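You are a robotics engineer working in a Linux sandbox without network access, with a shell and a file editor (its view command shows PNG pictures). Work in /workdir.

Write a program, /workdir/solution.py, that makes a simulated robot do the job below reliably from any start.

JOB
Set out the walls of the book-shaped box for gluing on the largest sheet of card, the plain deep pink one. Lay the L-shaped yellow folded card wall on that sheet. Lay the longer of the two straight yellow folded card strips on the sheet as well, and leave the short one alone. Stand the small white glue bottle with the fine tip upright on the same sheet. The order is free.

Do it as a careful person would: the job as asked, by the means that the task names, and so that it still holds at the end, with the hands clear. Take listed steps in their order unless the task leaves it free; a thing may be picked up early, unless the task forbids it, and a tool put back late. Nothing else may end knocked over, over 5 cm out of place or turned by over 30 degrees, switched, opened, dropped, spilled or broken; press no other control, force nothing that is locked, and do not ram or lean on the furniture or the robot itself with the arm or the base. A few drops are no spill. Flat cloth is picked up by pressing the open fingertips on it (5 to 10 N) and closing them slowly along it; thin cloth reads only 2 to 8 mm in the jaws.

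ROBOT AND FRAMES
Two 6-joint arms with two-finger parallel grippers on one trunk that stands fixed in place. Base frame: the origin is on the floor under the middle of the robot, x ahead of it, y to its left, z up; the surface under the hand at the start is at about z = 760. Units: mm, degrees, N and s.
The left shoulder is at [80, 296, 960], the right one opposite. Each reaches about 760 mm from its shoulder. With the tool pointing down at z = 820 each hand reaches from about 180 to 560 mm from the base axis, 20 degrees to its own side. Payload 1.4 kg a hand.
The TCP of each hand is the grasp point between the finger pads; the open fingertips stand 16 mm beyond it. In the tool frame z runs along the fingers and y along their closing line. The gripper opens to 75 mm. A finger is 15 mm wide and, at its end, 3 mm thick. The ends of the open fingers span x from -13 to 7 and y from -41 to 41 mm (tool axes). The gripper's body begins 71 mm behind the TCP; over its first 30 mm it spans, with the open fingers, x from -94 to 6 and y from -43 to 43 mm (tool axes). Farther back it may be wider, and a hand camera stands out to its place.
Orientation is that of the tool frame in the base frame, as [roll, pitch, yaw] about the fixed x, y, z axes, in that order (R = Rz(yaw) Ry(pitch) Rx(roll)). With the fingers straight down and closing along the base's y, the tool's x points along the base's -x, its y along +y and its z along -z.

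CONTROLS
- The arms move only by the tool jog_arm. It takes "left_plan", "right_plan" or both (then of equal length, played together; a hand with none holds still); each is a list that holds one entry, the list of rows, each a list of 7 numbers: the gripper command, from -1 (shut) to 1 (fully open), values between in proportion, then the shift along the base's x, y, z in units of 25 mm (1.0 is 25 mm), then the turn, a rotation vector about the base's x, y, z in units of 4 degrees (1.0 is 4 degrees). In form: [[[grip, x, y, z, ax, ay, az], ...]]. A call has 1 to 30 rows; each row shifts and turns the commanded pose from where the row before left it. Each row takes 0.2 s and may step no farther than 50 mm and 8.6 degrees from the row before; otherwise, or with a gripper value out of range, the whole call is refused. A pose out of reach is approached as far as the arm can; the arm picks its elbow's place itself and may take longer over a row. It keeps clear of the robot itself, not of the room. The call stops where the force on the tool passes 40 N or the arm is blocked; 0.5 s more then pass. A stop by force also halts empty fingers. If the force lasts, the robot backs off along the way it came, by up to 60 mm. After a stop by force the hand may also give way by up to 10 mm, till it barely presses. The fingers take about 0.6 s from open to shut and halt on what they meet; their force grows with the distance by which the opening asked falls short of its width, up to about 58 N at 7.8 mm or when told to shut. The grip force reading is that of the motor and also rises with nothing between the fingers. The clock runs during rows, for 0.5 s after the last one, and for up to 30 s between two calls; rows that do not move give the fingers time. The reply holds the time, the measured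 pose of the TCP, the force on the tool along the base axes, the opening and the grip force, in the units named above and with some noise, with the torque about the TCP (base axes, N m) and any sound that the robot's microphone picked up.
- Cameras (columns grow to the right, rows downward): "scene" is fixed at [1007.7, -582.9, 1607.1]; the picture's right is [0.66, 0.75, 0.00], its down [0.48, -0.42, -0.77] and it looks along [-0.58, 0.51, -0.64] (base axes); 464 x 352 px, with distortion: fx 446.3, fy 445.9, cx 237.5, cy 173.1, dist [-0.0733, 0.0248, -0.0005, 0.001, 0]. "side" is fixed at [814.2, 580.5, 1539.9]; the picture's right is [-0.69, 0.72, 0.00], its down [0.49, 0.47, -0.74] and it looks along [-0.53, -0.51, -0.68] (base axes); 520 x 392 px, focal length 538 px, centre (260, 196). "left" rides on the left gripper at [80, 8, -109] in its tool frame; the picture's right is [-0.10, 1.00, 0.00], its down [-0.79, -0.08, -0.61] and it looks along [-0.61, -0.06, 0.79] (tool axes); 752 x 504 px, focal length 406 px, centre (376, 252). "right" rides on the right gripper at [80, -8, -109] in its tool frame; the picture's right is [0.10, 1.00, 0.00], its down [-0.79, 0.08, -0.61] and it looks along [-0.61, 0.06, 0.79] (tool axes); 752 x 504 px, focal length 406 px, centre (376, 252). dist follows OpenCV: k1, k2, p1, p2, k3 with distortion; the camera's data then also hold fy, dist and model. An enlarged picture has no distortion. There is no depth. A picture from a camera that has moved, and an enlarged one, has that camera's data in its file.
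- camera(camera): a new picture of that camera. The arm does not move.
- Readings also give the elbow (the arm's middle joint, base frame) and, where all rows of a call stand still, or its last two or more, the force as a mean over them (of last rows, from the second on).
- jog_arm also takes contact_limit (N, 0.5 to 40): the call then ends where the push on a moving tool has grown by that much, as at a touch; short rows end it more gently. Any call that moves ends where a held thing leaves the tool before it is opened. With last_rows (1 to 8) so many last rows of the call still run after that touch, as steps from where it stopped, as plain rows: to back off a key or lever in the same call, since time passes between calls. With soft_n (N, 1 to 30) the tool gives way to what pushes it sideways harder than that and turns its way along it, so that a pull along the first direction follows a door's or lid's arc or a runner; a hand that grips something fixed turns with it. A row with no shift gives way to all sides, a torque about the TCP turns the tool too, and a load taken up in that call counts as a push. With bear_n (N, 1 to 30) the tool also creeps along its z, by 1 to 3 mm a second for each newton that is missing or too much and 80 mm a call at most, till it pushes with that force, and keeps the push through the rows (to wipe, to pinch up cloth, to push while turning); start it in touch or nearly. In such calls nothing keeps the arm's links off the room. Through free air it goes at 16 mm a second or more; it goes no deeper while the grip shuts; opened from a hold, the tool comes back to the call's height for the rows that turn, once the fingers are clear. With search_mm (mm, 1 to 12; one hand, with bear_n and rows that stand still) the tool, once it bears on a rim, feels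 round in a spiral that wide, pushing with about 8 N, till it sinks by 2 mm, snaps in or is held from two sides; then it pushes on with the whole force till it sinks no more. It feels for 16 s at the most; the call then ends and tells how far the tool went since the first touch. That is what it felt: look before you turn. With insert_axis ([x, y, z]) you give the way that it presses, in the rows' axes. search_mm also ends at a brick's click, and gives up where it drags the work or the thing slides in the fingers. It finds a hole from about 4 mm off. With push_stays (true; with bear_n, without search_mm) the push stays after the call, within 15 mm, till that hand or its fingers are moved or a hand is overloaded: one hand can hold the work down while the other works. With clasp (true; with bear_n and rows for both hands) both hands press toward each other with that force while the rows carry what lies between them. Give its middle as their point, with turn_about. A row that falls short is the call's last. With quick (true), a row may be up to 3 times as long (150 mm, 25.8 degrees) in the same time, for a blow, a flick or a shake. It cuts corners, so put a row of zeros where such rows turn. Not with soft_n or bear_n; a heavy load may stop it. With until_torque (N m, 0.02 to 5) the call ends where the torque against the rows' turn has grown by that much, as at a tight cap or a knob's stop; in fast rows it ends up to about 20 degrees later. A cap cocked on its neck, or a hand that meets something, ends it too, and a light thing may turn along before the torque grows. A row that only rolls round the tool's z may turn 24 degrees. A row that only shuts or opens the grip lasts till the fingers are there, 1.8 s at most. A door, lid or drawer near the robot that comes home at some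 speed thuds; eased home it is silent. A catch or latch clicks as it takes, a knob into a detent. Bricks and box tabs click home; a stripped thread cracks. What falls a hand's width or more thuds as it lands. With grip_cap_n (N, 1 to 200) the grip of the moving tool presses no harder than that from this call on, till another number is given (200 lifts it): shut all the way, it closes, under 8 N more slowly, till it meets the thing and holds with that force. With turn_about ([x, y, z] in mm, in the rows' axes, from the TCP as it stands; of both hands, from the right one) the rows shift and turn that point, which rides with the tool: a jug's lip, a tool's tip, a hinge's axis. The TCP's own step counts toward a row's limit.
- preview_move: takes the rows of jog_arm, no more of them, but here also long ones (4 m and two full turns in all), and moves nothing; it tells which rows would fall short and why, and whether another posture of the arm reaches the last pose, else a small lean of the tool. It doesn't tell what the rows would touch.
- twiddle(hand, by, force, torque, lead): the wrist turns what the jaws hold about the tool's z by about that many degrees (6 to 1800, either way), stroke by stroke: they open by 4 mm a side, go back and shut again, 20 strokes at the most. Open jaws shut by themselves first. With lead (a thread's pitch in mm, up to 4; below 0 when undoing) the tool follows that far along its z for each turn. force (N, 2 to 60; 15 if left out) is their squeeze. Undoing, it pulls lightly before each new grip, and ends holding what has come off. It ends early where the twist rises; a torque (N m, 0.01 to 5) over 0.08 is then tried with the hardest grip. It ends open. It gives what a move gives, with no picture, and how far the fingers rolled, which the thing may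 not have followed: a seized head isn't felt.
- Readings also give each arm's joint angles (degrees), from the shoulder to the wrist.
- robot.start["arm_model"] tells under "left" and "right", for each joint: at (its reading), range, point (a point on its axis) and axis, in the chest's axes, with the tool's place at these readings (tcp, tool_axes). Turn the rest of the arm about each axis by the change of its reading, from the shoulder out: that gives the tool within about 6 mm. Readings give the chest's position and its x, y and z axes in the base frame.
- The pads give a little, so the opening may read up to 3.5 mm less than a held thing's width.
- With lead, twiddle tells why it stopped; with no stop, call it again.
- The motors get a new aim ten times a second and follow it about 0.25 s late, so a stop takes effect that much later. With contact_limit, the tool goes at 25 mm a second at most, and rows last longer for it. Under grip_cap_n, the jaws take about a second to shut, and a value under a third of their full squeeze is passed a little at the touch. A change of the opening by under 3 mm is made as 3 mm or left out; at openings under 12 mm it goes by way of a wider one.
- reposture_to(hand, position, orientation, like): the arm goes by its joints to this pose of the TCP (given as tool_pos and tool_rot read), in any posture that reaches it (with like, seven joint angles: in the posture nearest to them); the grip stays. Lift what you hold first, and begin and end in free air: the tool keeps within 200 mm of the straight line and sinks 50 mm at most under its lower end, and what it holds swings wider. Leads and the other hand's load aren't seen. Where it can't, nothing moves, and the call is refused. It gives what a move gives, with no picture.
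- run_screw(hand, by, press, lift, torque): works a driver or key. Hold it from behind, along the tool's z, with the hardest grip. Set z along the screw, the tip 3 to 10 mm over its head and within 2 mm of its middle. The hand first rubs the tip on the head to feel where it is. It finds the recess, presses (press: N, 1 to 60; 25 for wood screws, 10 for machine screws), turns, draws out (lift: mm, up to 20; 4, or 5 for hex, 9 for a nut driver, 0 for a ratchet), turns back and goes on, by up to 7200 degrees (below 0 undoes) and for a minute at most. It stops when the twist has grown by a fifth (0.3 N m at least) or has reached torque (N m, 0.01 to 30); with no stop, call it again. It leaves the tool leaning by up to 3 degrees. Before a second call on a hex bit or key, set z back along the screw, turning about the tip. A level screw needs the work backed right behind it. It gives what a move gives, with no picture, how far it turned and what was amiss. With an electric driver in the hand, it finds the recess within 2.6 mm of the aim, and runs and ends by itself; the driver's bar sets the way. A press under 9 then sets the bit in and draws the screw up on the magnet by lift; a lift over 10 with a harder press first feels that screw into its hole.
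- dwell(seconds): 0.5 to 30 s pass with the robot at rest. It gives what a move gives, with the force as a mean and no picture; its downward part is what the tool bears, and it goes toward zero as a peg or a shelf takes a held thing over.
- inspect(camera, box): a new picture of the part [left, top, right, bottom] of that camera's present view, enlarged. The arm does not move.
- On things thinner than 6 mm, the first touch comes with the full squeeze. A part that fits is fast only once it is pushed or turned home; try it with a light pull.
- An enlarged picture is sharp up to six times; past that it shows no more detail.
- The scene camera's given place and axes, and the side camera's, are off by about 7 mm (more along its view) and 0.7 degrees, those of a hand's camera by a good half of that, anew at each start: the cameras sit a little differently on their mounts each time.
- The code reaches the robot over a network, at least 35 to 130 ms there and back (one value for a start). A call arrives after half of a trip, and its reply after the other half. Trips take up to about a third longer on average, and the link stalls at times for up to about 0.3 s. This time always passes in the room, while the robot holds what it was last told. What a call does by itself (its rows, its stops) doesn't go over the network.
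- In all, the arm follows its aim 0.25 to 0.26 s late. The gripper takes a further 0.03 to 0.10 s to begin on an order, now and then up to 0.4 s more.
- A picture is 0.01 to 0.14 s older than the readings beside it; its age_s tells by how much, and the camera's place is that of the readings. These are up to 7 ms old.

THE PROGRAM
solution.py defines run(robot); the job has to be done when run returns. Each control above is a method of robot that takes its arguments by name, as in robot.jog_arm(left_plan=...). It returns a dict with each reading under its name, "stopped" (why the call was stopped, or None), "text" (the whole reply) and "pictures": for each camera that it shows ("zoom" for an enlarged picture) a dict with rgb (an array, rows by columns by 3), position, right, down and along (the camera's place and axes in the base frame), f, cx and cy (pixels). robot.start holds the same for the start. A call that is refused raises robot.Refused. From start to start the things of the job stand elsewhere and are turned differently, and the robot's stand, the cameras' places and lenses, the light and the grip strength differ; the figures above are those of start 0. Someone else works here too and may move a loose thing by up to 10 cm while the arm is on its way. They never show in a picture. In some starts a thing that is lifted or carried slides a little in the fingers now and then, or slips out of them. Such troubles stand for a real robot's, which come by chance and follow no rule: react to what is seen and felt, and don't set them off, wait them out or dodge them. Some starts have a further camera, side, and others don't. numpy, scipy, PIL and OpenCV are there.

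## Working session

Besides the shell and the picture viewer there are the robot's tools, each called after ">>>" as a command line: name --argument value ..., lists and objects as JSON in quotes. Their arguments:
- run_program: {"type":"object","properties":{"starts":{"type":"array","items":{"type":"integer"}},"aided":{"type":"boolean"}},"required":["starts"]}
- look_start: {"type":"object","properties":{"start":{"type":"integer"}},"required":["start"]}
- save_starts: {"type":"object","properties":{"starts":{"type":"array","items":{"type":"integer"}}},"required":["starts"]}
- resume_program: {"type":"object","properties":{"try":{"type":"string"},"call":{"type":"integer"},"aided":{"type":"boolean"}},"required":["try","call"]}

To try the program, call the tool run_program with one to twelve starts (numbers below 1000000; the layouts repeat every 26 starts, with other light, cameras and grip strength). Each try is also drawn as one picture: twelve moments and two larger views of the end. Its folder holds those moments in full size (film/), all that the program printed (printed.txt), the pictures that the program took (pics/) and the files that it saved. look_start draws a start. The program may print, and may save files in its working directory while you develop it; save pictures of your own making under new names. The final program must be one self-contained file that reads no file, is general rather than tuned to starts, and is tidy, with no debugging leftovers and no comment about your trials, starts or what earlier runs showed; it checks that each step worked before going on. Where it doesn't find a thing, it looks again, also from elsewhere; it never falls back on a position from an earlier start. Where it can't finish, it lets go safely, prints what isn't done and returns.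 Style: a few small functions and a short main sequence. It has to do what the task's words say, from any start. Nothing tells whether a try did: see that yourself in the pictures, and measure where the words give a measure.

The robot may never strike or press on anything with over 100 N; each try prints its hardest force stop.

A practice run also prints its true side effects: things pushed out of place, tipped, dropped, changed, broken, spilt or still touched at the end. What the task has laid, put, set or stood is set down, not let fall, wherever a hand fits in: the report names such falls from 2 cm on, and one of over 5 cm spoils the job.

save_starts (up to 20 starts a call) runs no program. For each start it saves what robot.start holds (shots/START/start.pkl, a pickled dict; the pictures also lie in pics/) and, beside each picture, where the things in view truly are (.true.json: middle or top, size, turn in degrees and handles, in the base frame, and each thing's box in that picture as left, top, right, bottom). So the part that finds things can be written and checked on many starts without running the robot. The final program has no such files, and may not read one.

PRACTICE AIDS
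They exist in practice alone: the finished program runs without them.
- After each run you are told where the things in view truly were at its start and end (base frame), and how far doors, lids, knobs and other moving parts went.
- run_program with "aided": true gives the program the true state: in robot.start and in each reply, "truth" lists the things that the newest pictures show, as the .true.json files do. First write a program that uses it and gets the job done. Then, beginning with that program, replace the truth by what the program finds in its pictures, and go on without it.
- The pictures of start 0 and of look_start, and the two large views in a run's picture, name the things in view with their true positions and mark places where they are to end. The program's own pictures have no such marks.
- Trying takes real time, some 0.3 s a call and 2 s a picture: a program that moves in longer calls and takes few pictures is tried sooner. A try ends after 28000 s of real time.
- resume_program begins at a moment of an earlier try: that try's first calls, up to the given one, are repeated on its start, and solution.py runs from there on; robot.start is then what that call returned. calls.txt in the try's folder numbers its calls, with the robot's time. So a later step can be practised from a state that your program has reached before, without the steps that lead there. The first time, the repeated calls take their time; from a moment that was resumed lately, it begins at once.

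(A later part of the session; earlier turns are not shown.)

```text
truly, at the end (base frame, mm): folded card corner middle [585.0, 62.0, 771.0], turned -89.0 degrees; sheet of card middle [579.0, 0.0, 762.0], turned 0.0 degrees; long folded card strip middle [519.0, -29.0, 769.0], turned 89.0 degrees; fine-tip glue bottle middle [619.0, -95.0, 804.0], turned 28.0 degrees; yellow fold middle [286.0, 600.0, 765.0], turned to 0.0 degrees (shut -67.0, open 109.0); short folded card strip middle [300.0, 600.0, 765.0], turned -90.0 degrees; yellow fold middle [315.0, 600.0, 765.0], turned to -0.0 degrees (shut -67.0, open 109.0); yellow fold middle [329.0, 600.0, 765.0], turned to 0.0 degrees (shut -67.0, open 109.0)
truly, parts that move: yellow fold turns from -8 (shut) to 21 (open) degrees: 0 at the start, 0 to 0 on the way, 0 at the end; yellow fold turns from -8 (shut) to 21 (open) degrees: 0 at the start, 0 to 0 on the way, 0 at the end; yellow fold turns from -6 (shut) to 14 (open) degrees: 0 at the start, 0 to 0 on the way, 0 at the end; yellow fold turns from -6 (shut) to 14 (open) degrees: 0 at the start, 0 to 0 on the way, 0 at the end; yellow fold turns from -5 (shut) to 16 (open) degrees: 0 at the start, 0 to 0 on the way, 0 at the end; yellow fold turns from -6 (shut) to 12 (open) degrees: 0 at the start, 0 to 0 on the way, 0 at the end; yellow fold turns from -6 (shut) to 14 (open) degrees: 0 at the start, 0 to 0 on the way, 0 at the end; yellow fold turns from -6 (shut) to 12 (open) degrees: 0 at the start, 0 to 0 on the way, 0 at the end
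All three things are on the sheet.

start 1044: the program ran to its end; ended at 214 s after 154 calls; force stops 0; side effects: none; picture: runs/014_start1044/film.png
truly, at the start (base frame, mm): folded card corner middle [359.0, 37.0, 769.0], turned 93.0 degrees; sheet of card middle [580.0, -100.0, 762.0], turned 0.0 degrees; long folded card strip middle [406.0, -137.0, 768.0], turned 0.0 degrees; fine-tip glue bottle middle [389.0, -313.0, 801.0], turned -101.0 degrees; yellow fold middle [322.0, 443.0, 765.0], turned to -0.0 degrees (shut -40.0, open 40.0); yellow fold middle [329.0, 500.0, 765.0], turned to 0.0 degrees (shut -67.0, open 109.0); yellow fold middle [322.0, 500.0, 765.0], turned to 0.0 degrees (shut -67.0, open 109.0); yellow fold middle [314.0, 500.0, 765.0], turned to -0.0 degrees (shut -67.0, open 109.0); short folded card strip middle [300.0, 500.0, 765.0], turned -90.0 degrees; yellow fold middle [400.0, -157.0, 767.0], turned to -0.0 degrees (shut -41.0, open 135.0); yellow fold middle [317.0, -153.0, 766.0], turned to 0.0 degrees (shut -40.0, open 40.0); yellow fold middle [286.0, 500.0, 765.0], turned to 0.0 degrees (shut -67.0, open 109.0); yellow fold middle [407.0, -152.0, 768.0], turned to -0.0 degrees (shut -43.0, open 133.0); yellow fold middle [317.0, -148.0, 766.0], turned to -0.1 degrees (shut -40.0, open 40.0); yellow fold middle [406.0, -147.0, 768.0], turned to -0.0 degrees (shut -45.0, open 131.0); yellow fold middle [317.0, -143.0, 767.0], turned to -0.1 degrees (shut -40.0, open 40.0)
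truly, at the end (base frame, mm): folded card corner middle [655.0, -80.0, 771.0], turned 31.0 degrees; sheet of card middle [581.0, -100.0, 762.0], turned 0.0 degrees; long folded card strip middle [509.0, -129.0, 769.0], turned 90.0 degrees; fine-tip glue bottle middle [583.0, -195.0, 803.0], turned -130.0 degrees; yellow fold middle [286.0, 500.0, 765.0], turned to 0.0 degrees (shut -67.0, open 109.0); short folded card strip middle [300.0, 500.0, 765.0], turned -90.0 degrees; yellow fold middle [314.0, 500.0, 765.0], turned to -0.0 degrees (shut -67.0, open 109.0); yellow fold middle [329.0, 500.0, 765.0], turned to 0.0 degrees (shut -67.0, open 109.0)
truly, parts that move: yellow fold turns from -40 (shut) to 40 (open) degrees: -0 at the start, -0 to -0 on the way, 0 at the end; yellow fold turns from -67 (shut) to 109 (open) degrees: 0 at the start, 0 to 0 on the way, 0 at the end; yellow fold turns from -67 (shut) to 109 (open) degrees: 0 at the start, 0 to 0 on the way, 0 at the end; yellow fold turns from -67 (shut) to 109 (open) degrees: -0 at the start, -0 to -0 on the way, -0 at the end; yellow fold turns from -41 (shut) to 135 (open) degrees: -0 at the start, -0 to -0 on the way, 0 at the end; yellow fold turns from -40 (shut) to 40 (open) degrees: 0 at the start, -0.1 to 0 on the way, 0 at the end; yellow fold turns from -67 (shut) to 109 (open) degrees: 0 at the start, 0 to 0 on the way, 0 at the end; yellow fold turns from -43 (shut) to 133 (open) degrees: -0 at the start, -0 to -0 on the way, -0 at the end
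All three things are on the sheet.

start 1045: the program ran to its end; ended at 214 s after 161 calls; force stops 0; side effects: none; picture: runs/014_start1045/film.png
truly, at the start (base frame, mm): folded card corner middle [343.0, 73.0, 769.0], turned 0.0 degrees; sheet of card middle [530.0, -100.0, 762.0], turned 0.0 degrees; long folded card strip middle [356.0, -137.0, 768.0], turned 0.0 degrees; fine-tip glue bottle middle [333.0, -173.0, 801.0], turned -80.0 degrees; yellow fold middle [350.0, -157.0, 767.0], turned to -0.0 degrees (shut -41.0, open 135.0); yellow fold middle [272.0, 443.0, 765.0], turned to -0.0 degrees (shut -40.0, open 40.0); yellow fold middle [264.0, 443.0, 765.0], turned to 0.0 degrees (shut -40.0, open 40.0); yellow fold middle [357.0, -152.0, 768.0], turned to -0.0 degrees (shut -43.0, open 133.0); yellow fold middle [257.0, 443.0, 765.0], turned to -0.0 degrees (shut -40.0, open 40.0); yellow fold middle [250.0, 443.0, 765.0], turned to 0.0 degrees (shut -40.0, open 40.0); yellow fold middle [356.0, -147.0, 768.0], turned to -0.0 degrees (shut -45.0, open 131.0); yellow fold middle [243.0, 443.0, 765.0], turned to -0.0 degrees (shut -40.0, open 40.0); yellow fold middle [356.0, -142.0, 768.0], turned to -0.5 degrees (shut -47.0, open 129.0); yellow fold middle [236.0, 443.0, 765.0], turned to 0.0 degrees (shut -40.0, open 40.0); yellow fold middle [267.0, -153.0, 766.0], turned to 0.0 degrees (shut -40.0, open 40.0); yellow fold middle [267.0, -148.0, 766.0], turned to -0.1 degrees (shut -40.0, open 40.0)
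truly, at the end (base frame, mm): folded card corner middle [532.0, -68.0, 771.0], turned -89.0 degrees; sheet of card middle [530.0, -100.0, 762.0], turned 0.0 degrees; long folded card strip middle [536.0, -192.0, 769.0], turned 0.0 degrees; fine-tip glue bottle middle [490.0, -90.0, 803.0], turned -21.0 degrees; yellow fold middle [236.0, 500.0, 765.0], turned to 0.0 degrees (shut -67.0, open 109.0); short folded card strip middle [250.0, 500.0, 765.0], turned -90.0 degrees; yellow fold middle [264.0, 500.0, 765.0], turned to -0.0 degrees (shut -67.0, open 109.0); yellow fold middle [279.0, 500.0, 765.0], turned to 0.0 degrees (shut -67.0, open 109.0); card blank middle [475.0, -460.0, 760.0], turned -88.0 degrees
truly, parts that move: yellow fold turns from -41 (shut) to 135 (open) degrees: -0 at the start, -0 to -0 on the way, -0 at the end; yellow fold turns from -40 (shut) to 40 (open) degrees: -0 at the start, -0 to -0 on the way, 0 at the end; yellow fold turns from -43 (shut) to 133 (open) degrees: -0 at the start, -0 to -0 on the way, -0 at the end; yellow fold turns from -40 (shut) to 40 (open) degrees: -0 at the start, -0 to -0 on the way, 0 at the end; yellow fold turns from -45 (shut) to 131 (open) degrees: -0 at the start, -0 to -0 on the way, -0 at the end; yellow fold turns from -40 (shut) to 40 (open) degrees: -0 at the start, -0 to -0 on the way, 0 at the end; yellow fold turns from -47 (shut) to 129 (open) degrees: -0.5 at the start, -0.5 to -0.5 on the way, -0.5 at the end; yellow fold turns from -40 (shut) to 40 (open) degrees: 0 at the start, -0.1 to 0 on the way, 0 at the end
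All three things are on the sheet.

start 1046: the program ran to its end; ended at 209 s after 153 calls; force stops 0; side effects: none; picture: runs/014_start1046/film.png
truly, at the start (base frame, mm): folded card corner middle [317.0, 177.0, 769.0], turned -90.0 degrees; sheet of card middle [530.0, 0.0, 762.0], turned 0.0 degrees; long folded card strip middle [356.0, -37.0, 768.0], turned 0.0 degrees; fine-tip glue bottle middle [322.0, -188.0, 801.0], turned 51.0 degrees; yellow fold middle [350.0, -57.0, 767.0], turned to -0.0 degrees (shut -41.0, open 135.0); yellow fold middle [357.0, -52.0, 768.0], turned to -0.0 degrees (shut -43.0, open 133.0); yellow fold middle [399.0, 133.0, 801.0], turned to 0.0 degrees (shut -8.0, open 21.0); yellow fold middle [356.0, -47.0, 768.0], turned to -0.0 degrees (shut -45.0, open 131.0); yellow fold middle [356.0, -42.0, 768.0], turned to -0.5 degrees (shut -47.0, open 129.0); yellow fold middle [267.0, -53.0, 766.0], turned to 0.0 degrees (shut -40.0, open 40.0); yellow fold middle [400.0, 170.0, 792.0], turned to 0.0 degrees (shut -8.0, open 21.0); yellow fold middle [312.0, 236.0, 795.0], turned to 0.0 degrees (shut -9.0, open 23.0); yellow fold middle [267.0, -48.0, 766.0], turned to -0.1 degrees (shut -40.0, open 40.0); yellow fold middle [267.0, -43.0, 767.0], turned to -0.1 degrees (shut -40.0, open 40.0); yellow fold middle [356.0, -32.0, 768.0], turned to -0.0 degrees (shut -49.0, open 127.0); yellow fold middle [267.0, -37.0, 767.0], turned to -0.1 degrees (shut -40.0, open 40.0)
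truly, at the end (base frame, mm): folded card corner middle [541.0, 60.0, 771.0], turned -89.0 degrees; sheet of card middle [531.0, 0.0, 762.0], turned 0.0 degrees; long folded card strip middle [469.0, -30.0, 769.0], turned 90.0 degrees; fine-tip glue bottle middle [552.0, -92.0, 803.0], turned -10.0 degrees; yellow fold middle [236.0, 600.0, 765.0], turned to 0.0 degrees (shut -67.0, open 109.0); short folded card strip middle [250.0, 600.0, 765.0], turned -90.0 degrees; yellow fold middle [264.0, 600.0, 765.0], turned to -0.0 degrees (shut -67.0, open 109.0); yellow fold middle [279.0, 600.0, 765.0], turned to 0.0 degrees (shut -67.0, open 109.0)
truly, parts that move: yellow fold turns from -41 (shut) to 135 (open) degrees: -0 at the start, -0 to -0 on the way, 0 at the end; yellow fold turns from -43 (shut) to 133 (open) degrees: -0 at the start, -0 to -0 on the way, -0 at the end; yellow fold turns from -8 (shut) to 21 (open) degrees: 0 at the start, 0 to 0 on the way, 0 at the end; yellow fold turns from -45 (shut) to 131 (open) degrees: -0 at the start, -0 to -0 on the way, 0 at the end; yellow fold turns from -47 (shut) to 129 (open) degrees: -0.5 at the start, -0.5 to -0.5 on the way, -0.5 at the end; yellow fold turns from -40 (shut) to 40 (open) degrees: 0 at the start, -0.1 to 0 on the way, -0.1 at the end; yellow fold turns from -8 (shut) to 21 (open) degrees: 0 at the start, 0 to 0 on the way, 0 at the end; yellow fold turns from -9 (shut) to 23 (open) degrees: 0 at the start, 0 to 0 on the way, -0 at the end
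All three things are on the sheet.

start 1047: the program ran to its end; ended at 219 s after 150 calls; force stops 0; side effects: none; picture: runs/014_start1047/film.png
truly, at the start (base frame, mm): folded card corner middle [415.0, 178.0, 769.0], turned -93.0 degrees; sheet of card middle [630.0, -50.0, 762.0], turned 0.0 degrees; long folded card strip middle [456.0, -87.0, 768.0], turned 0.0 degrees; fine-tip glue bottle middle [465.0, -263.0, 801.0], turned 176.0 degrees; yellow fold middle [367.0, -103.0, 766.0], turned to 0.0 degrees (shut -40.0, open 40.0); yellow fold middle [367.0, -98.0, 766.0], turned to -0.1 degrees (shut -40.0, open 40.0); yellow fold middle [367.0, -93.0, 767.0], turned to -0.1 degrees (shut -40.0, open 40.0); yellow fold middle [367.0, -87.0, 767.0], turned to -0.1 degrees (shut -40.0, open 40.0); yellow fold middle [367.0, -82.0, 767.0], turned to -0.0 degrees (shut -40.0, open 40.0); yellow fold middle [367.0, -77.0, 767.0], turned to 0.0 degrees (shut -40.0, open 40.0); yellow fold middle [336.0, 493.0, 765.0], turned to 0.0 degrees (shut -40.0, open 40.0); yellow fold middle [343.0, 493.0, 765.0], turned to -0.0 degrees (shut -40.0, open 40.0); yellow fold middle [350.0, 493.0, 765.0], turned to 0.0 degrees (shut -40.0, open 40.0); yellow fold middle [357.0, 493.0, 765.0], turned to -0.0 degrees (shut -40.0, open 40.0); yellow fold middle [364.0, 493.0, 765.0], turned to 0.0 degrees (shut -40.0, open 40.0); yellow fold middle [372.0, 493.0, 765.0], turned to -0.0 degrees (shut -40.0, open 40.0)
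truly, at the end (base frame, mm): folded card corner middle [627.0, -19.0, 771.0], turned 1.0 degrees; sheet of card middle [629.0, -50.0, 762.0], turned 0.0 degrees; long folded card strip middle [638.0, -157.0, 769.0], turned 1.0 degrees; fine-tip glue bottle middle [610.0, -80.0, 803.0], turned 147.0 degrees; yellow fold middle [336.0, 493.0, 765.0], turned to 0.0 degrees (shut -40.0, open 40.0); yellow fold middle [336.0, 550.0, 765.0], turned to 0.0 degrees (shut -67.0, open 109.0); yellow fold middle [350.0, 493.0, 765.0], turned to 0.0 degrees (shut -40.0, open 40.0); short folded card strip middle [350.0, 550.0, 765.0], turned -90.0 degrees; yellow fold middle [336.0, 607.0, 765.0], turned to 0.0 degrees (shut -40.0, open 40.0); yellow fold middle [364.0, 493.0, 765.0], turned to 0.0 degrees (shut -40.0, open 40.0); yellow fold middle [365.0, 550.0, 765.0], turned to -0.0 degrees (shut -67.0, open 109.0); yellow fold middle [350.0, 607.0, 765.0], turned to 0.0 degrees (shut -40.0, open 40.0); yellow fold middle [372.0, 550.0, 765.0], turned to 0.0 degrees (shut -67.0, open 109.0); yellow fold middle [365.0, 607.0, 765.0], turned to 0.0 degrees (shut -40.0, open 40.0); yellow fold middle [379.0, 550.0, 765.0], turned to 0.0 degrees (shut -67.0, open 109.0)
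truly, parts that move: yellow fold turns from -40 (shut) to 40 (open) degrees: 0 at the start, -0.1 to 0 on the way, -0.1 at the end; yellow fold turns from -40 (shut) to 40 (open) degrees: -0.1 at the start, -0.1 to -0.1 on the way, -0.1 at the end; yellow fold turns from -40 (shut) to 40 (open) degrees: -0 at the start, -0 to -0 on the way, 0 at the end; yellow fold turns from -40 (shut) to 40 (open) degrees: 0 at the start, 0 to 0 on the way, 0 at the end; yellow fold turns from -40 (shut) to 40 (open) degrees: 0 at the start, 0 to 0 on the way, 0 at the end; yellow fold turns from -40 (shut) to 40 (open) degrees: 0 at the start, 0 to 0 on the way, 0 at the end; yellow fold turns from -67 (shut) to 109 (open) degrees: 0 at the start, 0 to 0 on the way, 0 at the end; yellow fold turns from -67 (shut) to 109 (open) degrees: 0 at the start, 0 to 0 on the way, 0 at the end
All three things are on the sheet.

start 1048: the program ran to its end; ended at 202 s after 147 calls; force stops 0; side effects: none; picture: runs/014_start1048/film.png
truly, at the start (base frame, mm): folded card corner middle [401.0, 111.0, 770.0], turned 3.0 degrees; sheet of card middle [580.0, -50.0, 762.0], turned 0.0 degrees; long folded card strip middle [406.0, -87.0, 768.0], turned 0.0 degrees; fine-tip glue bottle middle [297.0, -258.0, 801.0], turned -69.0 degrees; yellow fold middle [341.0, 103.0, 794.0], turned to 0.0 degrees (shut -9.0, open 23.0); yellow fold middle [342.0, 102.0, 788.0], turned to 0.0 degrees (shut -7.0, open 15.0); yellow fold middle [340.0, 157.0, 782.0], turned to 0.0 degrees (shut -4.0, open 15.0); yellow fold middle [402.0, 194.0, 792.0], turned to 0.0 degrees (shut -8.0, open 21.0); yellow fold middle [340.0, 156.0, 780.0], turned to 0.0 degrees (shut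 -6.0, open 14.0); yellow fold middle [342.0, 101.0, 782.0], turned to 0.0 degrees (shut -6.0, open 14.0); yellow fold middle [439.0, 195.0, 802.0], turned to 0.0 degrees (shut -8.0, open 21.0); yellow fold middle [343.0, 49.0, 805.0], turned to 0.0 degrees (shut -9.0, open 23.0); yellow fold middle [403.0, 194.0, 787.0], turned to 0.0 degrees (shut -6.0, open 14.0); yellow fold middle [366.0, 193.0, 782.0], turned to 0.0 degrees (shut -5.0, open 16.0); yellow fold middle [340.0, 156.0, 776.0], turned to 0.0 degrees (shut -6.0, open 11.0); yellow fold middle [366.0, 193.0, 780.0], turned to 0.0 degrees (shut -6.0, open 14.0)
truly, at the end (base frame, mm): folded card corner middle [573.0, -8.0, 771.0], turned 1.0 degrees; sheet of card middle [579.0, -51.0, 762.0], turned 0.0 degrees; long folded card strip middle [587.0, -158.0, 769.0], turned 0.0 degrees; fine-tip glue bottle middle [564.0, -51.0, 803.0], turned 21.0 degrees; yellow fold middle [286.0, 493.0, 765.0], turned to 0.0 degrees (shut -40.0, open 40.0); yellow fold middle [286.0, 550.0, 765.0], turned to 0.0 degrees (shut -67.0, open 109.0); yellow fold middle [300.0, 493.0, 765.0], turned to 0.0 degrees (shut -40.0, open 40.0); short folded card strip middle [300.0, 550.0, 765.0], turned -90.0 degrees; yellow fold middle [314.0, 493.0, 765.0], turned to 0.0 degrees (shut -40.0, open 40.0); yellow fold middle [315.0, 550.0, 765.0], turned to -0.0 degrees (shut -67.0, open 109.0); yellow fold middle [329.0, 550.0, 765.0], turned to 0.0 degrees (shut -67.0, open 109.0)
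truly, parts that move: yellow fold turns from -9 (shut) to 23 (open) degrees: 0 at the start, 0 to 0 on the way, 0 at the end; yellow fold turns from -7 (shut) to 15 (open) degrees: 0 at the start, 0 to 0 on the way, 0 at the end; yellow fold turns from -4 (shut) to 15 (open) degrees: 0 at the start, 0 to 0 on the way, 0 at the end; yellow fold turns from -8 (shut) to 21 (open) degrees: 0 at the start, 0 to 0 on the way, 0 at the end; yellow fold turns from -6 (shut) to 14 (open) degrees: 0 at the start, 0 to 0 on the way, 0 at the end; yellow fold turns from -6 (shut) to 14 (open) degrees: 0 at the start, 0 to 0 on the way, 0 at the end; yellow fold turns from -8 (shut) to 21 (open) degrees: 0 at the start, 0 to 0 on the way, 0 at the end; yellow fold turns from -9 (shut) to 23 (open) degrees: 0 at the start, 0 to 0 on the way, 0 at the end
All three things are on the sheet.

start 1049: the program ran to its end; ended at 250 s after 177 calls; force stops 0; side effects: none; picture: runs/014_start1049/film.png
truly, at the start (base frame, mm): folded card corner middle [418.0, 86.0, 769.0], turned -155.0 degrees; sheet of card middle [630.0, -100.0, 762.0], turned 0.0 degrees; long folded card strip middle [456.0, -137.0, 768.0], turned 0.0 degrees; fine-tip glue bottle middle [344.0, -260.0, 801.0], turned -11.0 degrees; yellow fold middle [364.0, 443.0, 765.0], turned to 0.0 degrees (shut -40.0, open 40.0); yellow fold middle [372.0, 443.0, 765.0], turned to -0.0 degrees (shut -40.0, open 40.0); yellow fold middle [357.0, 443.0, 765.0], turned to -0.0 degrees (shut -40.0, open 40.0); yellow fold middle [350.0, 443.0, 765.0], turned to 0.0 degrees (shut -40.0, open 40.0); yellow fold middle [364.0, 500.0, 765.0], turned to -0.0 degrees (shut -67.0, open 109.0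); yellow fold middle [372.0, 500.0, 765.0], turned to 0.0 degrees (shut -67.0, open 109.0); yellow fold middle [357.0, 500.0, 765.0], turned to 0.0 degrees (shut -67.0, open 109.0); yellow fold middle [379.0, 500.0, 765.0], turned to 0.0 degrees (shut -67.0, open 109.0); yellow fold middle [343.0, 443.0, 765.0], turned to -0.0 degrees (shut -40.0, open 40.0); short folded card strip middle [350.0, 500.0, 765.0], turned -90.0 degrees; yellow fold middle [343.0, 500.0, 765.0], turned to -0.0 degrees (shut -67.0, open 109.0); yellow fold middle [367.0, -153.0, 766.0], turned to 0.0 degrees (shut -40.0, open 40.0)
truly, at the end (base frame, mm): folded card corner middle [638.0, -131.0, 771.0], turned -179.0 degrees; sheet of card middle [629.0, -100.0, 762.0], turned 0.0 degrees; long folded card strip middle [613.0, -91.0, 769.0], turned 60.0 degrees; fine-tip glue bottle middle [567.0, -4.0, 803.0], turned -50.0 degrees; yellow fold middle [329.0, 500.0, 765.0], turned to 0.0 degrees (shut -67.0, open 109.0); yellow fold middle [336.0, 500.0, 765.0], turned to 0.0 degrees (shut -67.0, open 109.0); yellow fold middle [343.0, 500.0, 765.0], turned to -0.0 degrees (shut -67.0, open 109.0); yellow fold middle [336.0, 443.0, 765.0], turned to 0.0 degrees (shut -40.0, open 40.0); short folded card strip middle [350.0, 500.0, 765.0], turned -90.0 degrees; yellow fold middle [343.0, 443.0, 765.0], turned to -0.0 degrees (shut -40.0, open 40.0); yellow fold middle [357.0, 500.0, 765.0], turned to 0.0 degrees (shut -67.0, open 109.0); yellow fold middle [350.0, 443.0, 765.0], turned to 0.0 degrees (shut -40.0, open 40.0); yellow fold middle [364.0, 500.0, 765.0], turned to -0.0 degrees (shut -67.0, open 109.0); yellow fold middle [357.0, 443.0, 765.0], turned to -0.0 degrees (shut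 -40.0, open 40.0); yellow fold middle [372.0, 500.0, 765.0], turned to 0.0 degrees (shut -67.0, open 109.0); yellow fold middle [364.0, 443.0, 765.0], turned to 0.0 degrees (shut -40.0, open 40.0)
truly, parts that move: yellow fold turns from -40 (shut) to 40 (open) degrees: 0 at the start, 0 to 0 on the way, 0 at the end; yellow fold turns from -40 (shut) to 40 (open) degrees: -0 at the start, -0 to -0 on the way, -0 at the end; yellow fold turns from -67 (shut) to 109 (open) degrees: -0 at the start, -0 to -0 on the way, -0 at the end; yellow fold turns from -67 (shut) to 109 (open) degrees: 0 at the start, 0 to 0 on the way, 0 at the end; yellow fold turns from -67 (shut) to 109 (open) degrees: 0 at the start, 0 to 0 on the way, 0 at the end; yellow fold turns from -67 (shut) to 109 (open) degrees: 0 at the start, 0 to 0 on the way, 0 at the end; yellow fold turns from -40 (shut) to 40 (open) degrees: -0 at the start, -0 to -0 on the way, -0 at the end; yellow fold turns from -67 (shut) to 109 (open) degrees: -0 at the start, -0 to -0 on the way, -0 at the end
A step did not work: the right hand was stopped: stopped in row 7 (right hand): the held thing left the tool; the commanded pose is now the measured one.
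All three things are on the sheet.

start 1050: the program ran to its end; ended at 232 s after 153 calls; force stops 0; side effects: none; picture: runs/014_start1050/film.png
truly, at the start (base frame, mm): folded card corner middle [327.0, 163.0, 770.0], turned 164.0 degrees; sheet of card middle [530.0, -100.0, 762.0], turned 0.0 degrees; long folded card strip middle [356.0, -137.0, 768.0], turned 0.0 degrees; fine-tip glue bottle middle [246.0, -207.0, 801.0], turned -146.0 degrees; yellow fold middle [263.0, 96.0, 801.0], turned to 0.0 degrees (shut -8.0, open 21.0); yellow fold middle [262.0, 97.0, 793.0], turned to 0.0 degrees (shut -6.0, open 14.0); yellow fold middle [298.0, 85.0, 791.0], turned to 0.0 degrees (shut -8.0, open 21.0); yellow fold middle [261.0, 97.0, 785.0], turned to 0.0 degrees (shut -6.0, open 12.0); yellow fold middle [297.0, 86.0, 780.0], turned to 0.0 degrees (shut -6.0, open 12.0); yellow fold middle [261.0, 97.0, 778.0], turned to 0.0 degrees (shut -5.0, open 10.0); yellow fold middle [334.0, 74.0, 782.0], turned to 0.0 degrees (shut -5.0, open 16.0); yellow fold middle [260.0, 97.0, 772.0], turned to 0.0 degrees (shut -5.0, open 9.0); yellow fold middle [297.0, 86.0, 770.0], turned to 0.0 degrees (shut -5.0, open 9.0); yellow fold middle [333.0, 74.0, 776.0], turned to 0.0 degrees (shut -6.0, open 12.0); yellow fold middle [260.0, 98.0, 767.0], turned to 0.0 degrees (shut -4.0, open 7.0); yellow fold middle [297.0, 86.0, 762.0], turned to 0.0 degrees (shut -4.0, open 6.0)
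truly, at the end (base frame, mm): folded card corner middle [535.0, -39.0, 771.0], turned -90.0 degrees; sheet of card middle [530.0, -100.0, 762.0], turned 0.0 degrees; long folded card strip middle [541.0, -134.0, 769.0], turned -45.0 degrees; fine-tip glue bottle middle [486.0, -189.0, 803.0], turned -110.0 degrees; yellow fold middle [236.0, 500.0, 765.0], turned to 0.0 degrees (shut -67.0, open 109.0); short folded card strip middle [250.0, 500.0, 765.0], turned -90.0 degrees; yellow fold middle [236.0, 443.0, 765.0], turned to 0.0 degrees (shut -40.0, open 40.0); yellow fold middle [264.0, 500.0, 765.0], turned to -0.0 degrees (shut -67.0, open 109.0); yellow fold middle [250.0, 443.0, 765.0], turned to 0.0 degrees (shut -40.0, open 40.0); yellow fold middle [264.0, 443.0, 765.0], turned to 0.0 degrees (shut -40.0, open 40.0); yellow fold middle [279.0, 500.0, 765.0], turned to 0.0 degrees (shut -67.0, open 109.0); card blank middle [475.0, -460.0, 760.0], turned -88.0 degrees
truly, parts that move: yellow fold turns from -8 (shut) to 21 (open) degrees: 0 at the start, 0 to 0 on the way, 0 at the end; yellow fold turns from -6 (shut) to 14 (open) degrees: 0 at the start, 0 to 0 on the way, 0 at the end; yellow fold turns from -8 (shut) to 21 (open) degrees: 0 at the start, 0 to 0 on the way, 0 at the end; yellow fold turns from -6 (shut) to 12 (open) degrees: 0 at the start, 0 to 0 on the way, 0 at the end; yellow fold turns from -6 (shut) to 12 (open) degrees: 0 at the start, 0 to 0 on the way, 0 at the end; yellow fold turns from -5 (shut) to 10 (open) degrees: 0 at the start, 0 to 0 on the way, 0 at the end; yellow fold turns from -5 (shut) to 16 (open) degrees: 0 at the start, 0 to 0 on the way, 0 at the end; yellow fold turns from -5 (shut) to 9 (open) degrees: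 0 at the start, 0 to 0 on the way, 0 at the end
A step did not work: the right hand was stopped: stopped in row 17 (right hand): the held thing left the tool; the commanded pose is now the measured one.
All three things are on the sheet.

start 1051: the program ran to its end; ended at 237 s after 163 calls; force stops 0; side effects: none; picture: runs/014_start1051/film.png
truly, at the start (base frame, mm): folded card corner middle [440.0, 318.0, 770.0], turned 89.0 degrees; sheet of card middle [630.0, 0.0, 762.0], turned 0.0 degrees; long folded card strip middle [456.0, -37.0, 768.0], turned 0.0 degrees; fine-tip glue bottle middle [329.0, -154.0, 801.0], turned 126.0 degrees; yellow fold middle [336.0, 543.0, 765.0], turned to 0.0 degrees (shut -40.0, open 40.0); yellow fold middle [343.0, 543.0, 765.0], turned to -0.0 degrees (shut -40.0, open 40.0); yellow fold middle [350.0, 543.0, 765.0], turned to 0.0 degrees (shut -40.0, open 40.0); yellow fold middle [357.0, 543.0, 765.0], turned to -0.0 degrees (shut -40.0, open 40.0); yellow fold middle [364.0, 543.0, 765.0], turned to 0.0 degrees (shut -40.0, open 40.0); yellow fold middle [372.0, 543.0, 765.0], turned to -0.0 degrees (shut -40.0, open 40.0); yellow fold middle [329.0, 600.0, 765.0], turned to 0.0 degrees (shut -67.0, open 109.0); yellow fold middle [336.0, 600.0, 765.0], turned to 0.0 degrees (shut -67.0, open 109.0); yellow fold middle [343.0, 600.0, 765.0], turned to -0.0 degrees (shut -67.0, open 109.0); short folded card strip middle [350.0, 600.0, 765.0], turned -90.0 degrees; yellow fold middle [357.0, 600.0, 765.0], turned to 0.0 degrees (shut -67.0, open 109.0); yellow fold middle [365.0, 600.0, 765.0], turned to -0.0 degrees (shut -67.0, open 109.0)
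truly, at the end (base frame, mm): folded card corner middle [602.0, 51.0, 771.0], turned 0.0 degrees; sheet of card middle [629.0, 0.0, 762.0], turned 0.0 degrees; fine-tip glue bottle middle [618.0, 62.0, 803.0], turned -171.0 degrees; yellow fold middle [336.0, 543.0, 765.0], turned to 0.0 degrees (shut -40.0, open 40.0); yellow fold middle [329.0, 600.0, 765.0], turned to 0.0 degrees (shut -67.0, open 109.0); yellow fold middle [336.0, 600.0, 765.0], turned to 0.0 degrees (shut -67.0, open 109.0); yellow fold middle [350.0, 543.0, 765.0], turned to 0.0 degrees (shut -40.0, open 40.0); short folded card strip middle [350.0, 600.0, 765.0], turned -90.0 degrees; yellow fold middle [364.0, 543.0, 765.0], turned to 0.0 degrees (shut -40.0, open 40.0); yellow fold middle [336.0, 657.0, 765.0], turned to 0.0 degrees (shut -40.0, open 40.0); yellow fold middle [365.0, 600.0, 765.0], turned to -0.0 degrees (shut -67.0, open 109.0); yellow fold middle [350.0, 657.0, 765.0], turned to 0.0 degrees (shut -40.0, open 40.0); yellow fold middle [379.0, 600.0, 765.0], turned to 0.0 degrees (shut -67.0, open 109.0); yellow fold middle [365.0, 657.0, 765.0], turned to 0.0 degrees (shut -40.0, open 40.0)
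truly, parts that move: yellow fold turns from -40 (shut) to 40 (open) degrees: 0 at the start, 0 to 0 on the way, 0 at the end; yellow fold turns from -40 (shut) to 40 (open) degrees: 0 at the start, 0 to 0 on the way, 0 at the end; yellow fold turns from -40 (shut) to 40 (open) degrees: 0 at the start, 0 to 0 on the way, 0 at the end; yellow fold turns from -67 (shut) to 109 (open) degrees: 0 at the start, 0 to 0 on the way, 0 at the end; yellow fold turns from -67 (shut) to 109 (open) degrees: 0 at the start, 0 to 0 on the way, 0 at the end; yellow fold turns from -67 (shut) to 109 (open) degrees: -0 at the start, -0 to -0 on the way, -0 at the end; yellow fold turns from -67 (shut) to 109 (open) degrees: 0 at the start, 0 to 0 on the way, 0 at the end; yellow fold turns from -67 (shut) to 109 (open) degrees: -0 at the start, -0 to -0 on the way, -0 at the end
All three things are on the sheet.
```

```bash
cd /workdir && ls runs | tail -20 && cat src/[0-9]_*.py | diff - solution.py | head; wc -l solution.py; cat runs/014_start1049/printed.txt; echo ---; cat runs/014_start1050/printed.txt; echo ---; cat runs/014_start1051/printed.txt
```

```text
012_start280
012_start283
013_start313
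013_start316
013_start320
013_start324
013_start330
013_start336
014_start1040
014_start1041
014_start1042
014_start1043
014_start1044
014_start1045
014_start1046
014_start1047
014_start1048
014_start1049
014_start1050
014_start1051
1227 solution.py
A step did not work: the right hand was stopped: stopped in row 7 (right hand): the held thing left the tool; the commanded pose is now the measured one.
All three things are on the sheet.
---
A step did not work: the right hand was stopped: stopped in row 17 (right hand): the held thing left the tool; the commanded pose is now the measured one.
All three things are on the sheet.
---
All three things are on the sheet.
```

View /workdir/runs/014_start1051/film.png

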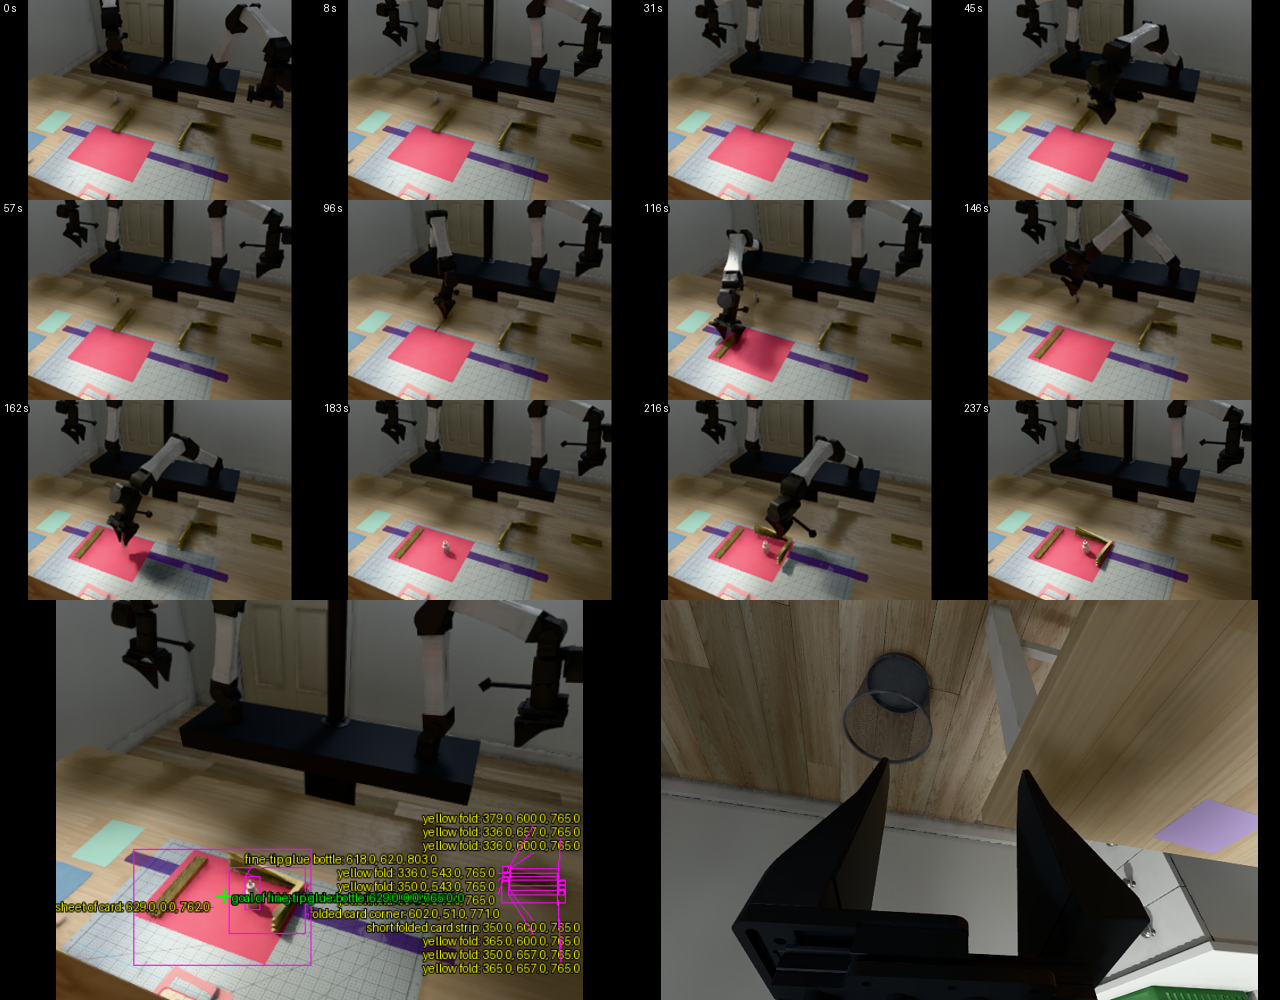

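View /workdir/runs/014_start1049/film.png

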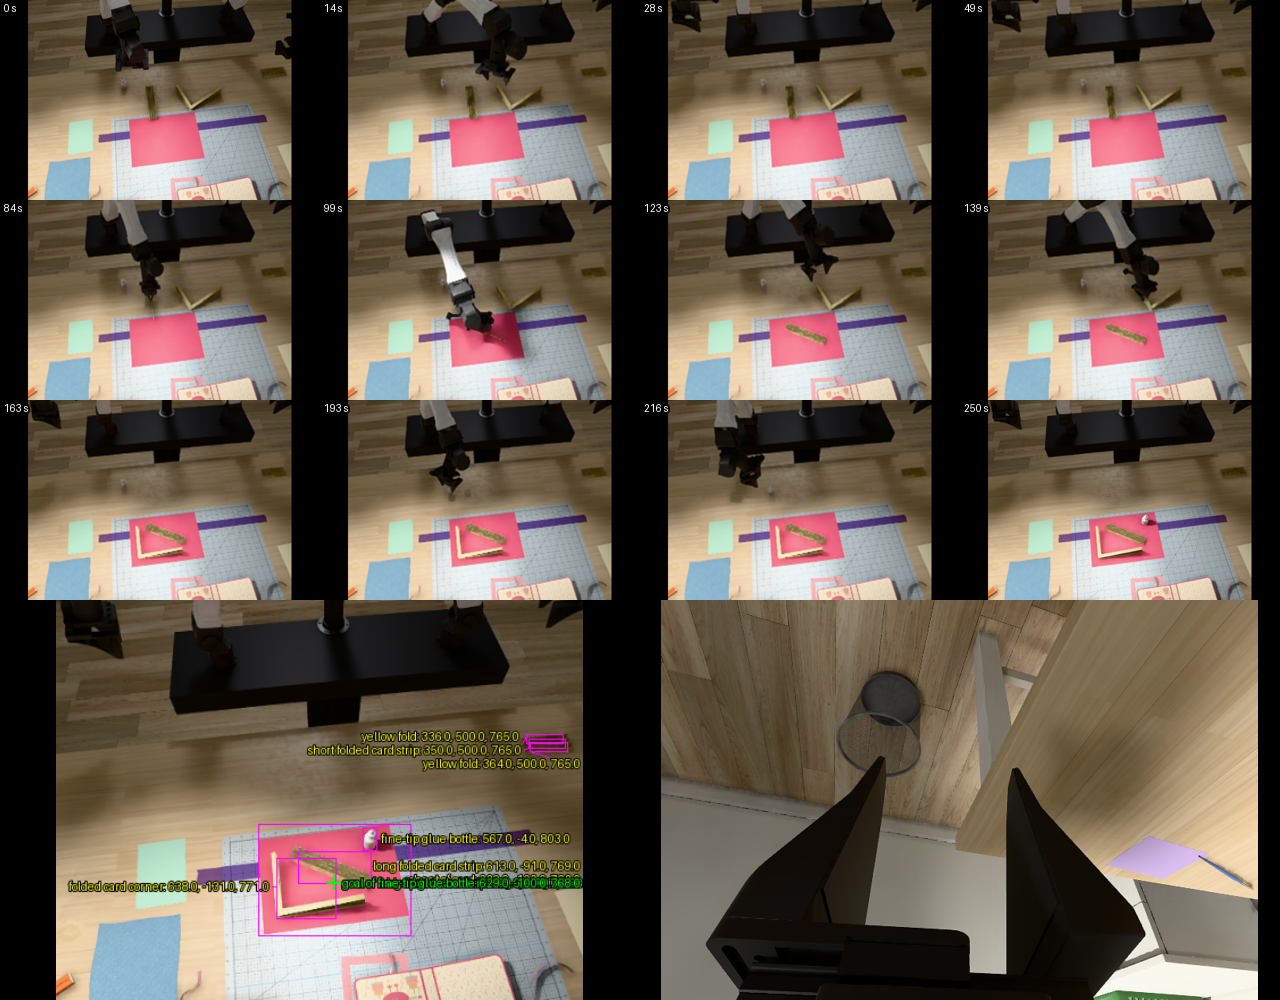

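View /workdir/runs/014_start1050/film.png

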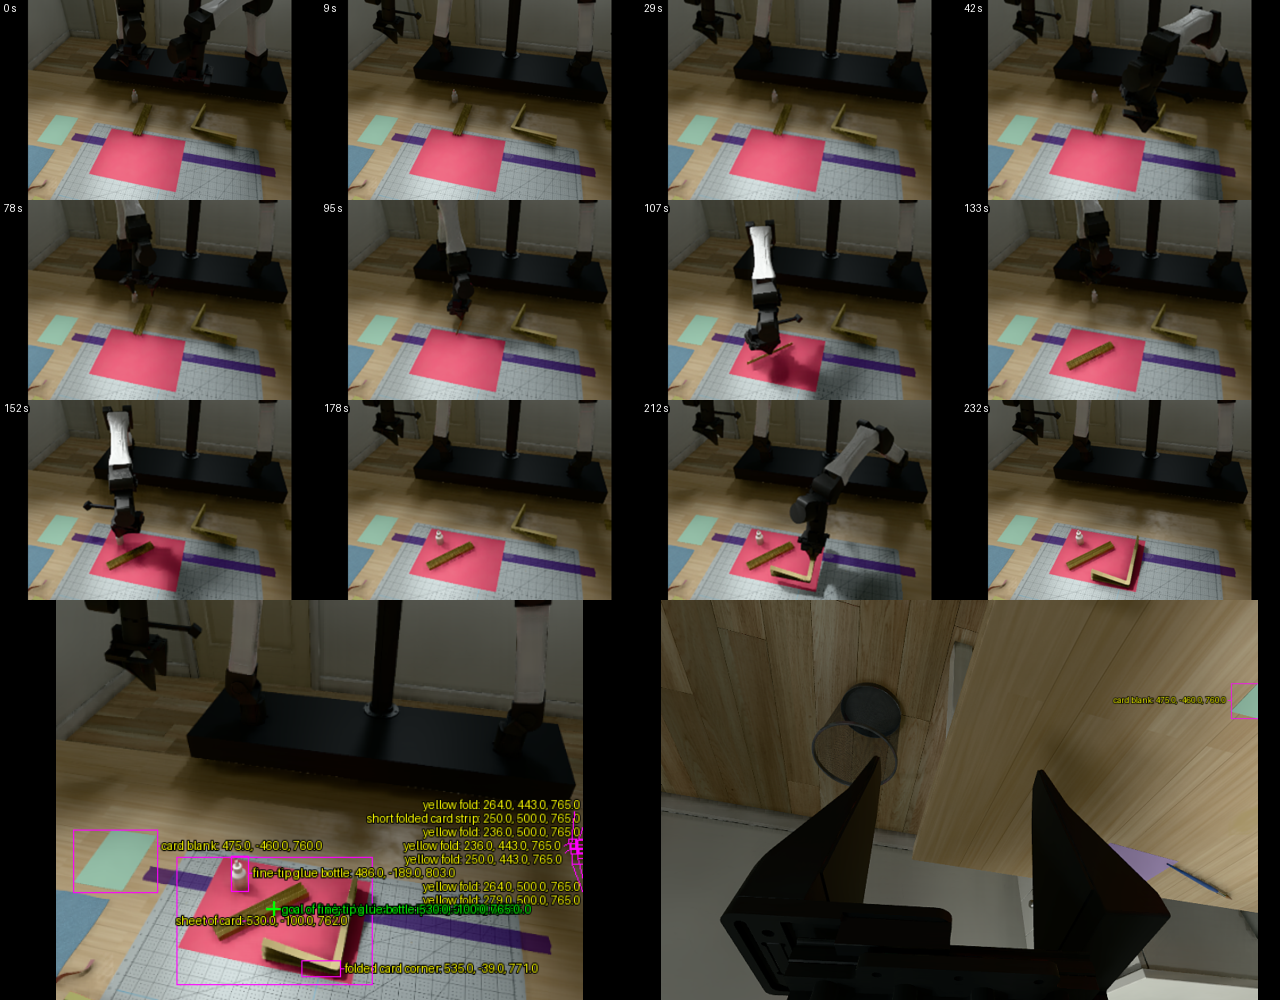

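```bash
cd /workdir && ls runs/014_start1049 runs/014_start1049/film; cut -c1-220 runs/014_start1049/calls.txt | head -120
```

```text
runs/014_start1049:
calls.txt
film
film.png
pics
printed.txt
solution.py

runs/014_start1049/film:
00_0s.png
01_14s.png
02_28s.png
03_49s.png
04_84s.png
05_99s.png
06_123s.png
07_139s.png
08_163s.png
09_193s.png
10_216s.png
11_250s.png
1 3.9 s jog_arm
2 7.5 s jog_arm
3 7.5 s camera
4 7.6 s camera
5 7.8 s inspect
6 7.9 s inspect
7 14.4 s jog_arm
8 14.5 s camera
9 17.1 s jog_arm
10 17.2 s camera
11 19.4 s jog_arm
12 19.4 s camera
13 22.1 s jog_arm
14 22.1 s camera
15 28.0 s jog_arm
16 34.5 s jog_arm
17 36.1 s jog_arm
18 36.1 s camera
19 38.2 s jog_arm
20 38.2 s camera
21 40.7 s jog_arm
22 40.7 s camera
23 49.4 s jog_arm
24 49.5 s inspect
25 49.6 s inspect
26 49.6 s inspect
27 49.7 s inspect
28 49.8 s inspect
29 49.9 s inspect
30 50.0 s inspect
31 50.0 s inspect
32 50.1 s inspect
33 50.2 s inspect
34 50.3 s inspect
35 50.4 s inspect
36 71.1 s jog_arm
37 72.4 s jog_arm
38 72.5 s camera
39 72.8 s inspect
40 73.0 s inspect
41 74.7 s jog_arm
42 76.4 s jog_arm
43 77.2 s jog_arm
44 79.0 s jog_arm
45 79.7 s jog_arm
46 84.5 s jog_arm
47 85.8 s jog_arm
48 87.2 s jog_arm
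49 88.5 s jog_arm
50 93.6 s jog_arm
51 94.3 s jog_arm
52 95.1 s jog_arm
53 96.0 s jog_arm
54 96.7 s jog_arm
55 97.5 s jog_arm
56 98.8 s jog_arm
57 99.6 s jog_arm
58 102.1 s jog_arm
59 103.7 s jog_arm
60 105.6 s jog_arm
61 112.0 s jog_arm
62 112.1 s inspect
63 112.2 s inspect
64 112.2 s inspect
65 112.3 s inspect
66 112.4 s inspect
67 112.5 s inspect
68 112.5 s inspect
69 112.6 s inspect
70 112.7 s inspect
71 112.8 s inspect
72 112.9 s inspect
73 113.0 s inspect
74 123.2 s jog_arm
75 124.5 s jog_arm
76 125.3 s jog_arm
77 125.3 s camera
78 125.6 s inspect
79 125.9 s inspect
80 129.5 s jog_arm
81 131.2 s jog_arm
82 132.0 s jog_arm
83 133.8 s jog_arm
84 134.5 s jog_arm
85 137.8 s jog_arm
86 139.1 s jog_arm
87 140.7 s jog_arm
88 142.0 s jog_arm
89 146.7 s jog_arm
90 147.5 s jog_arm
91 148.3 s jog_arm
92 149.8 s jog_arm
93 151.3 s jog_arm
94 153.6 s jog_arm
95 155.2 s jog_arm
96 157.2 s jog_arm
97 163.1 s jog_arm
98 163.2 s inspect
99 163.2 s inspect
100 163.3 s inspect
101 163.4 s inspect
102 163.5 s inspect
103 163.6 s inspect
104 163.7 s inspect
105 163.7 s inspect
106 163.8 s inspect
107 163.9 s inspect
108 164.0 s inspect
109 164.1 s inspect
110 170.8 s jog_arm
111 171.6 s jog_arm
112 172.3 s jog_arm
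113 172.4 s camera
114 172.6 s inspect
115 172.9 s inspect
116 175.3 s jog_arm
117 177.1 s jog_arm
118 177.8 s jog_arm
119 179.8 s jog_arm
120 182.7 s jog_arm
```

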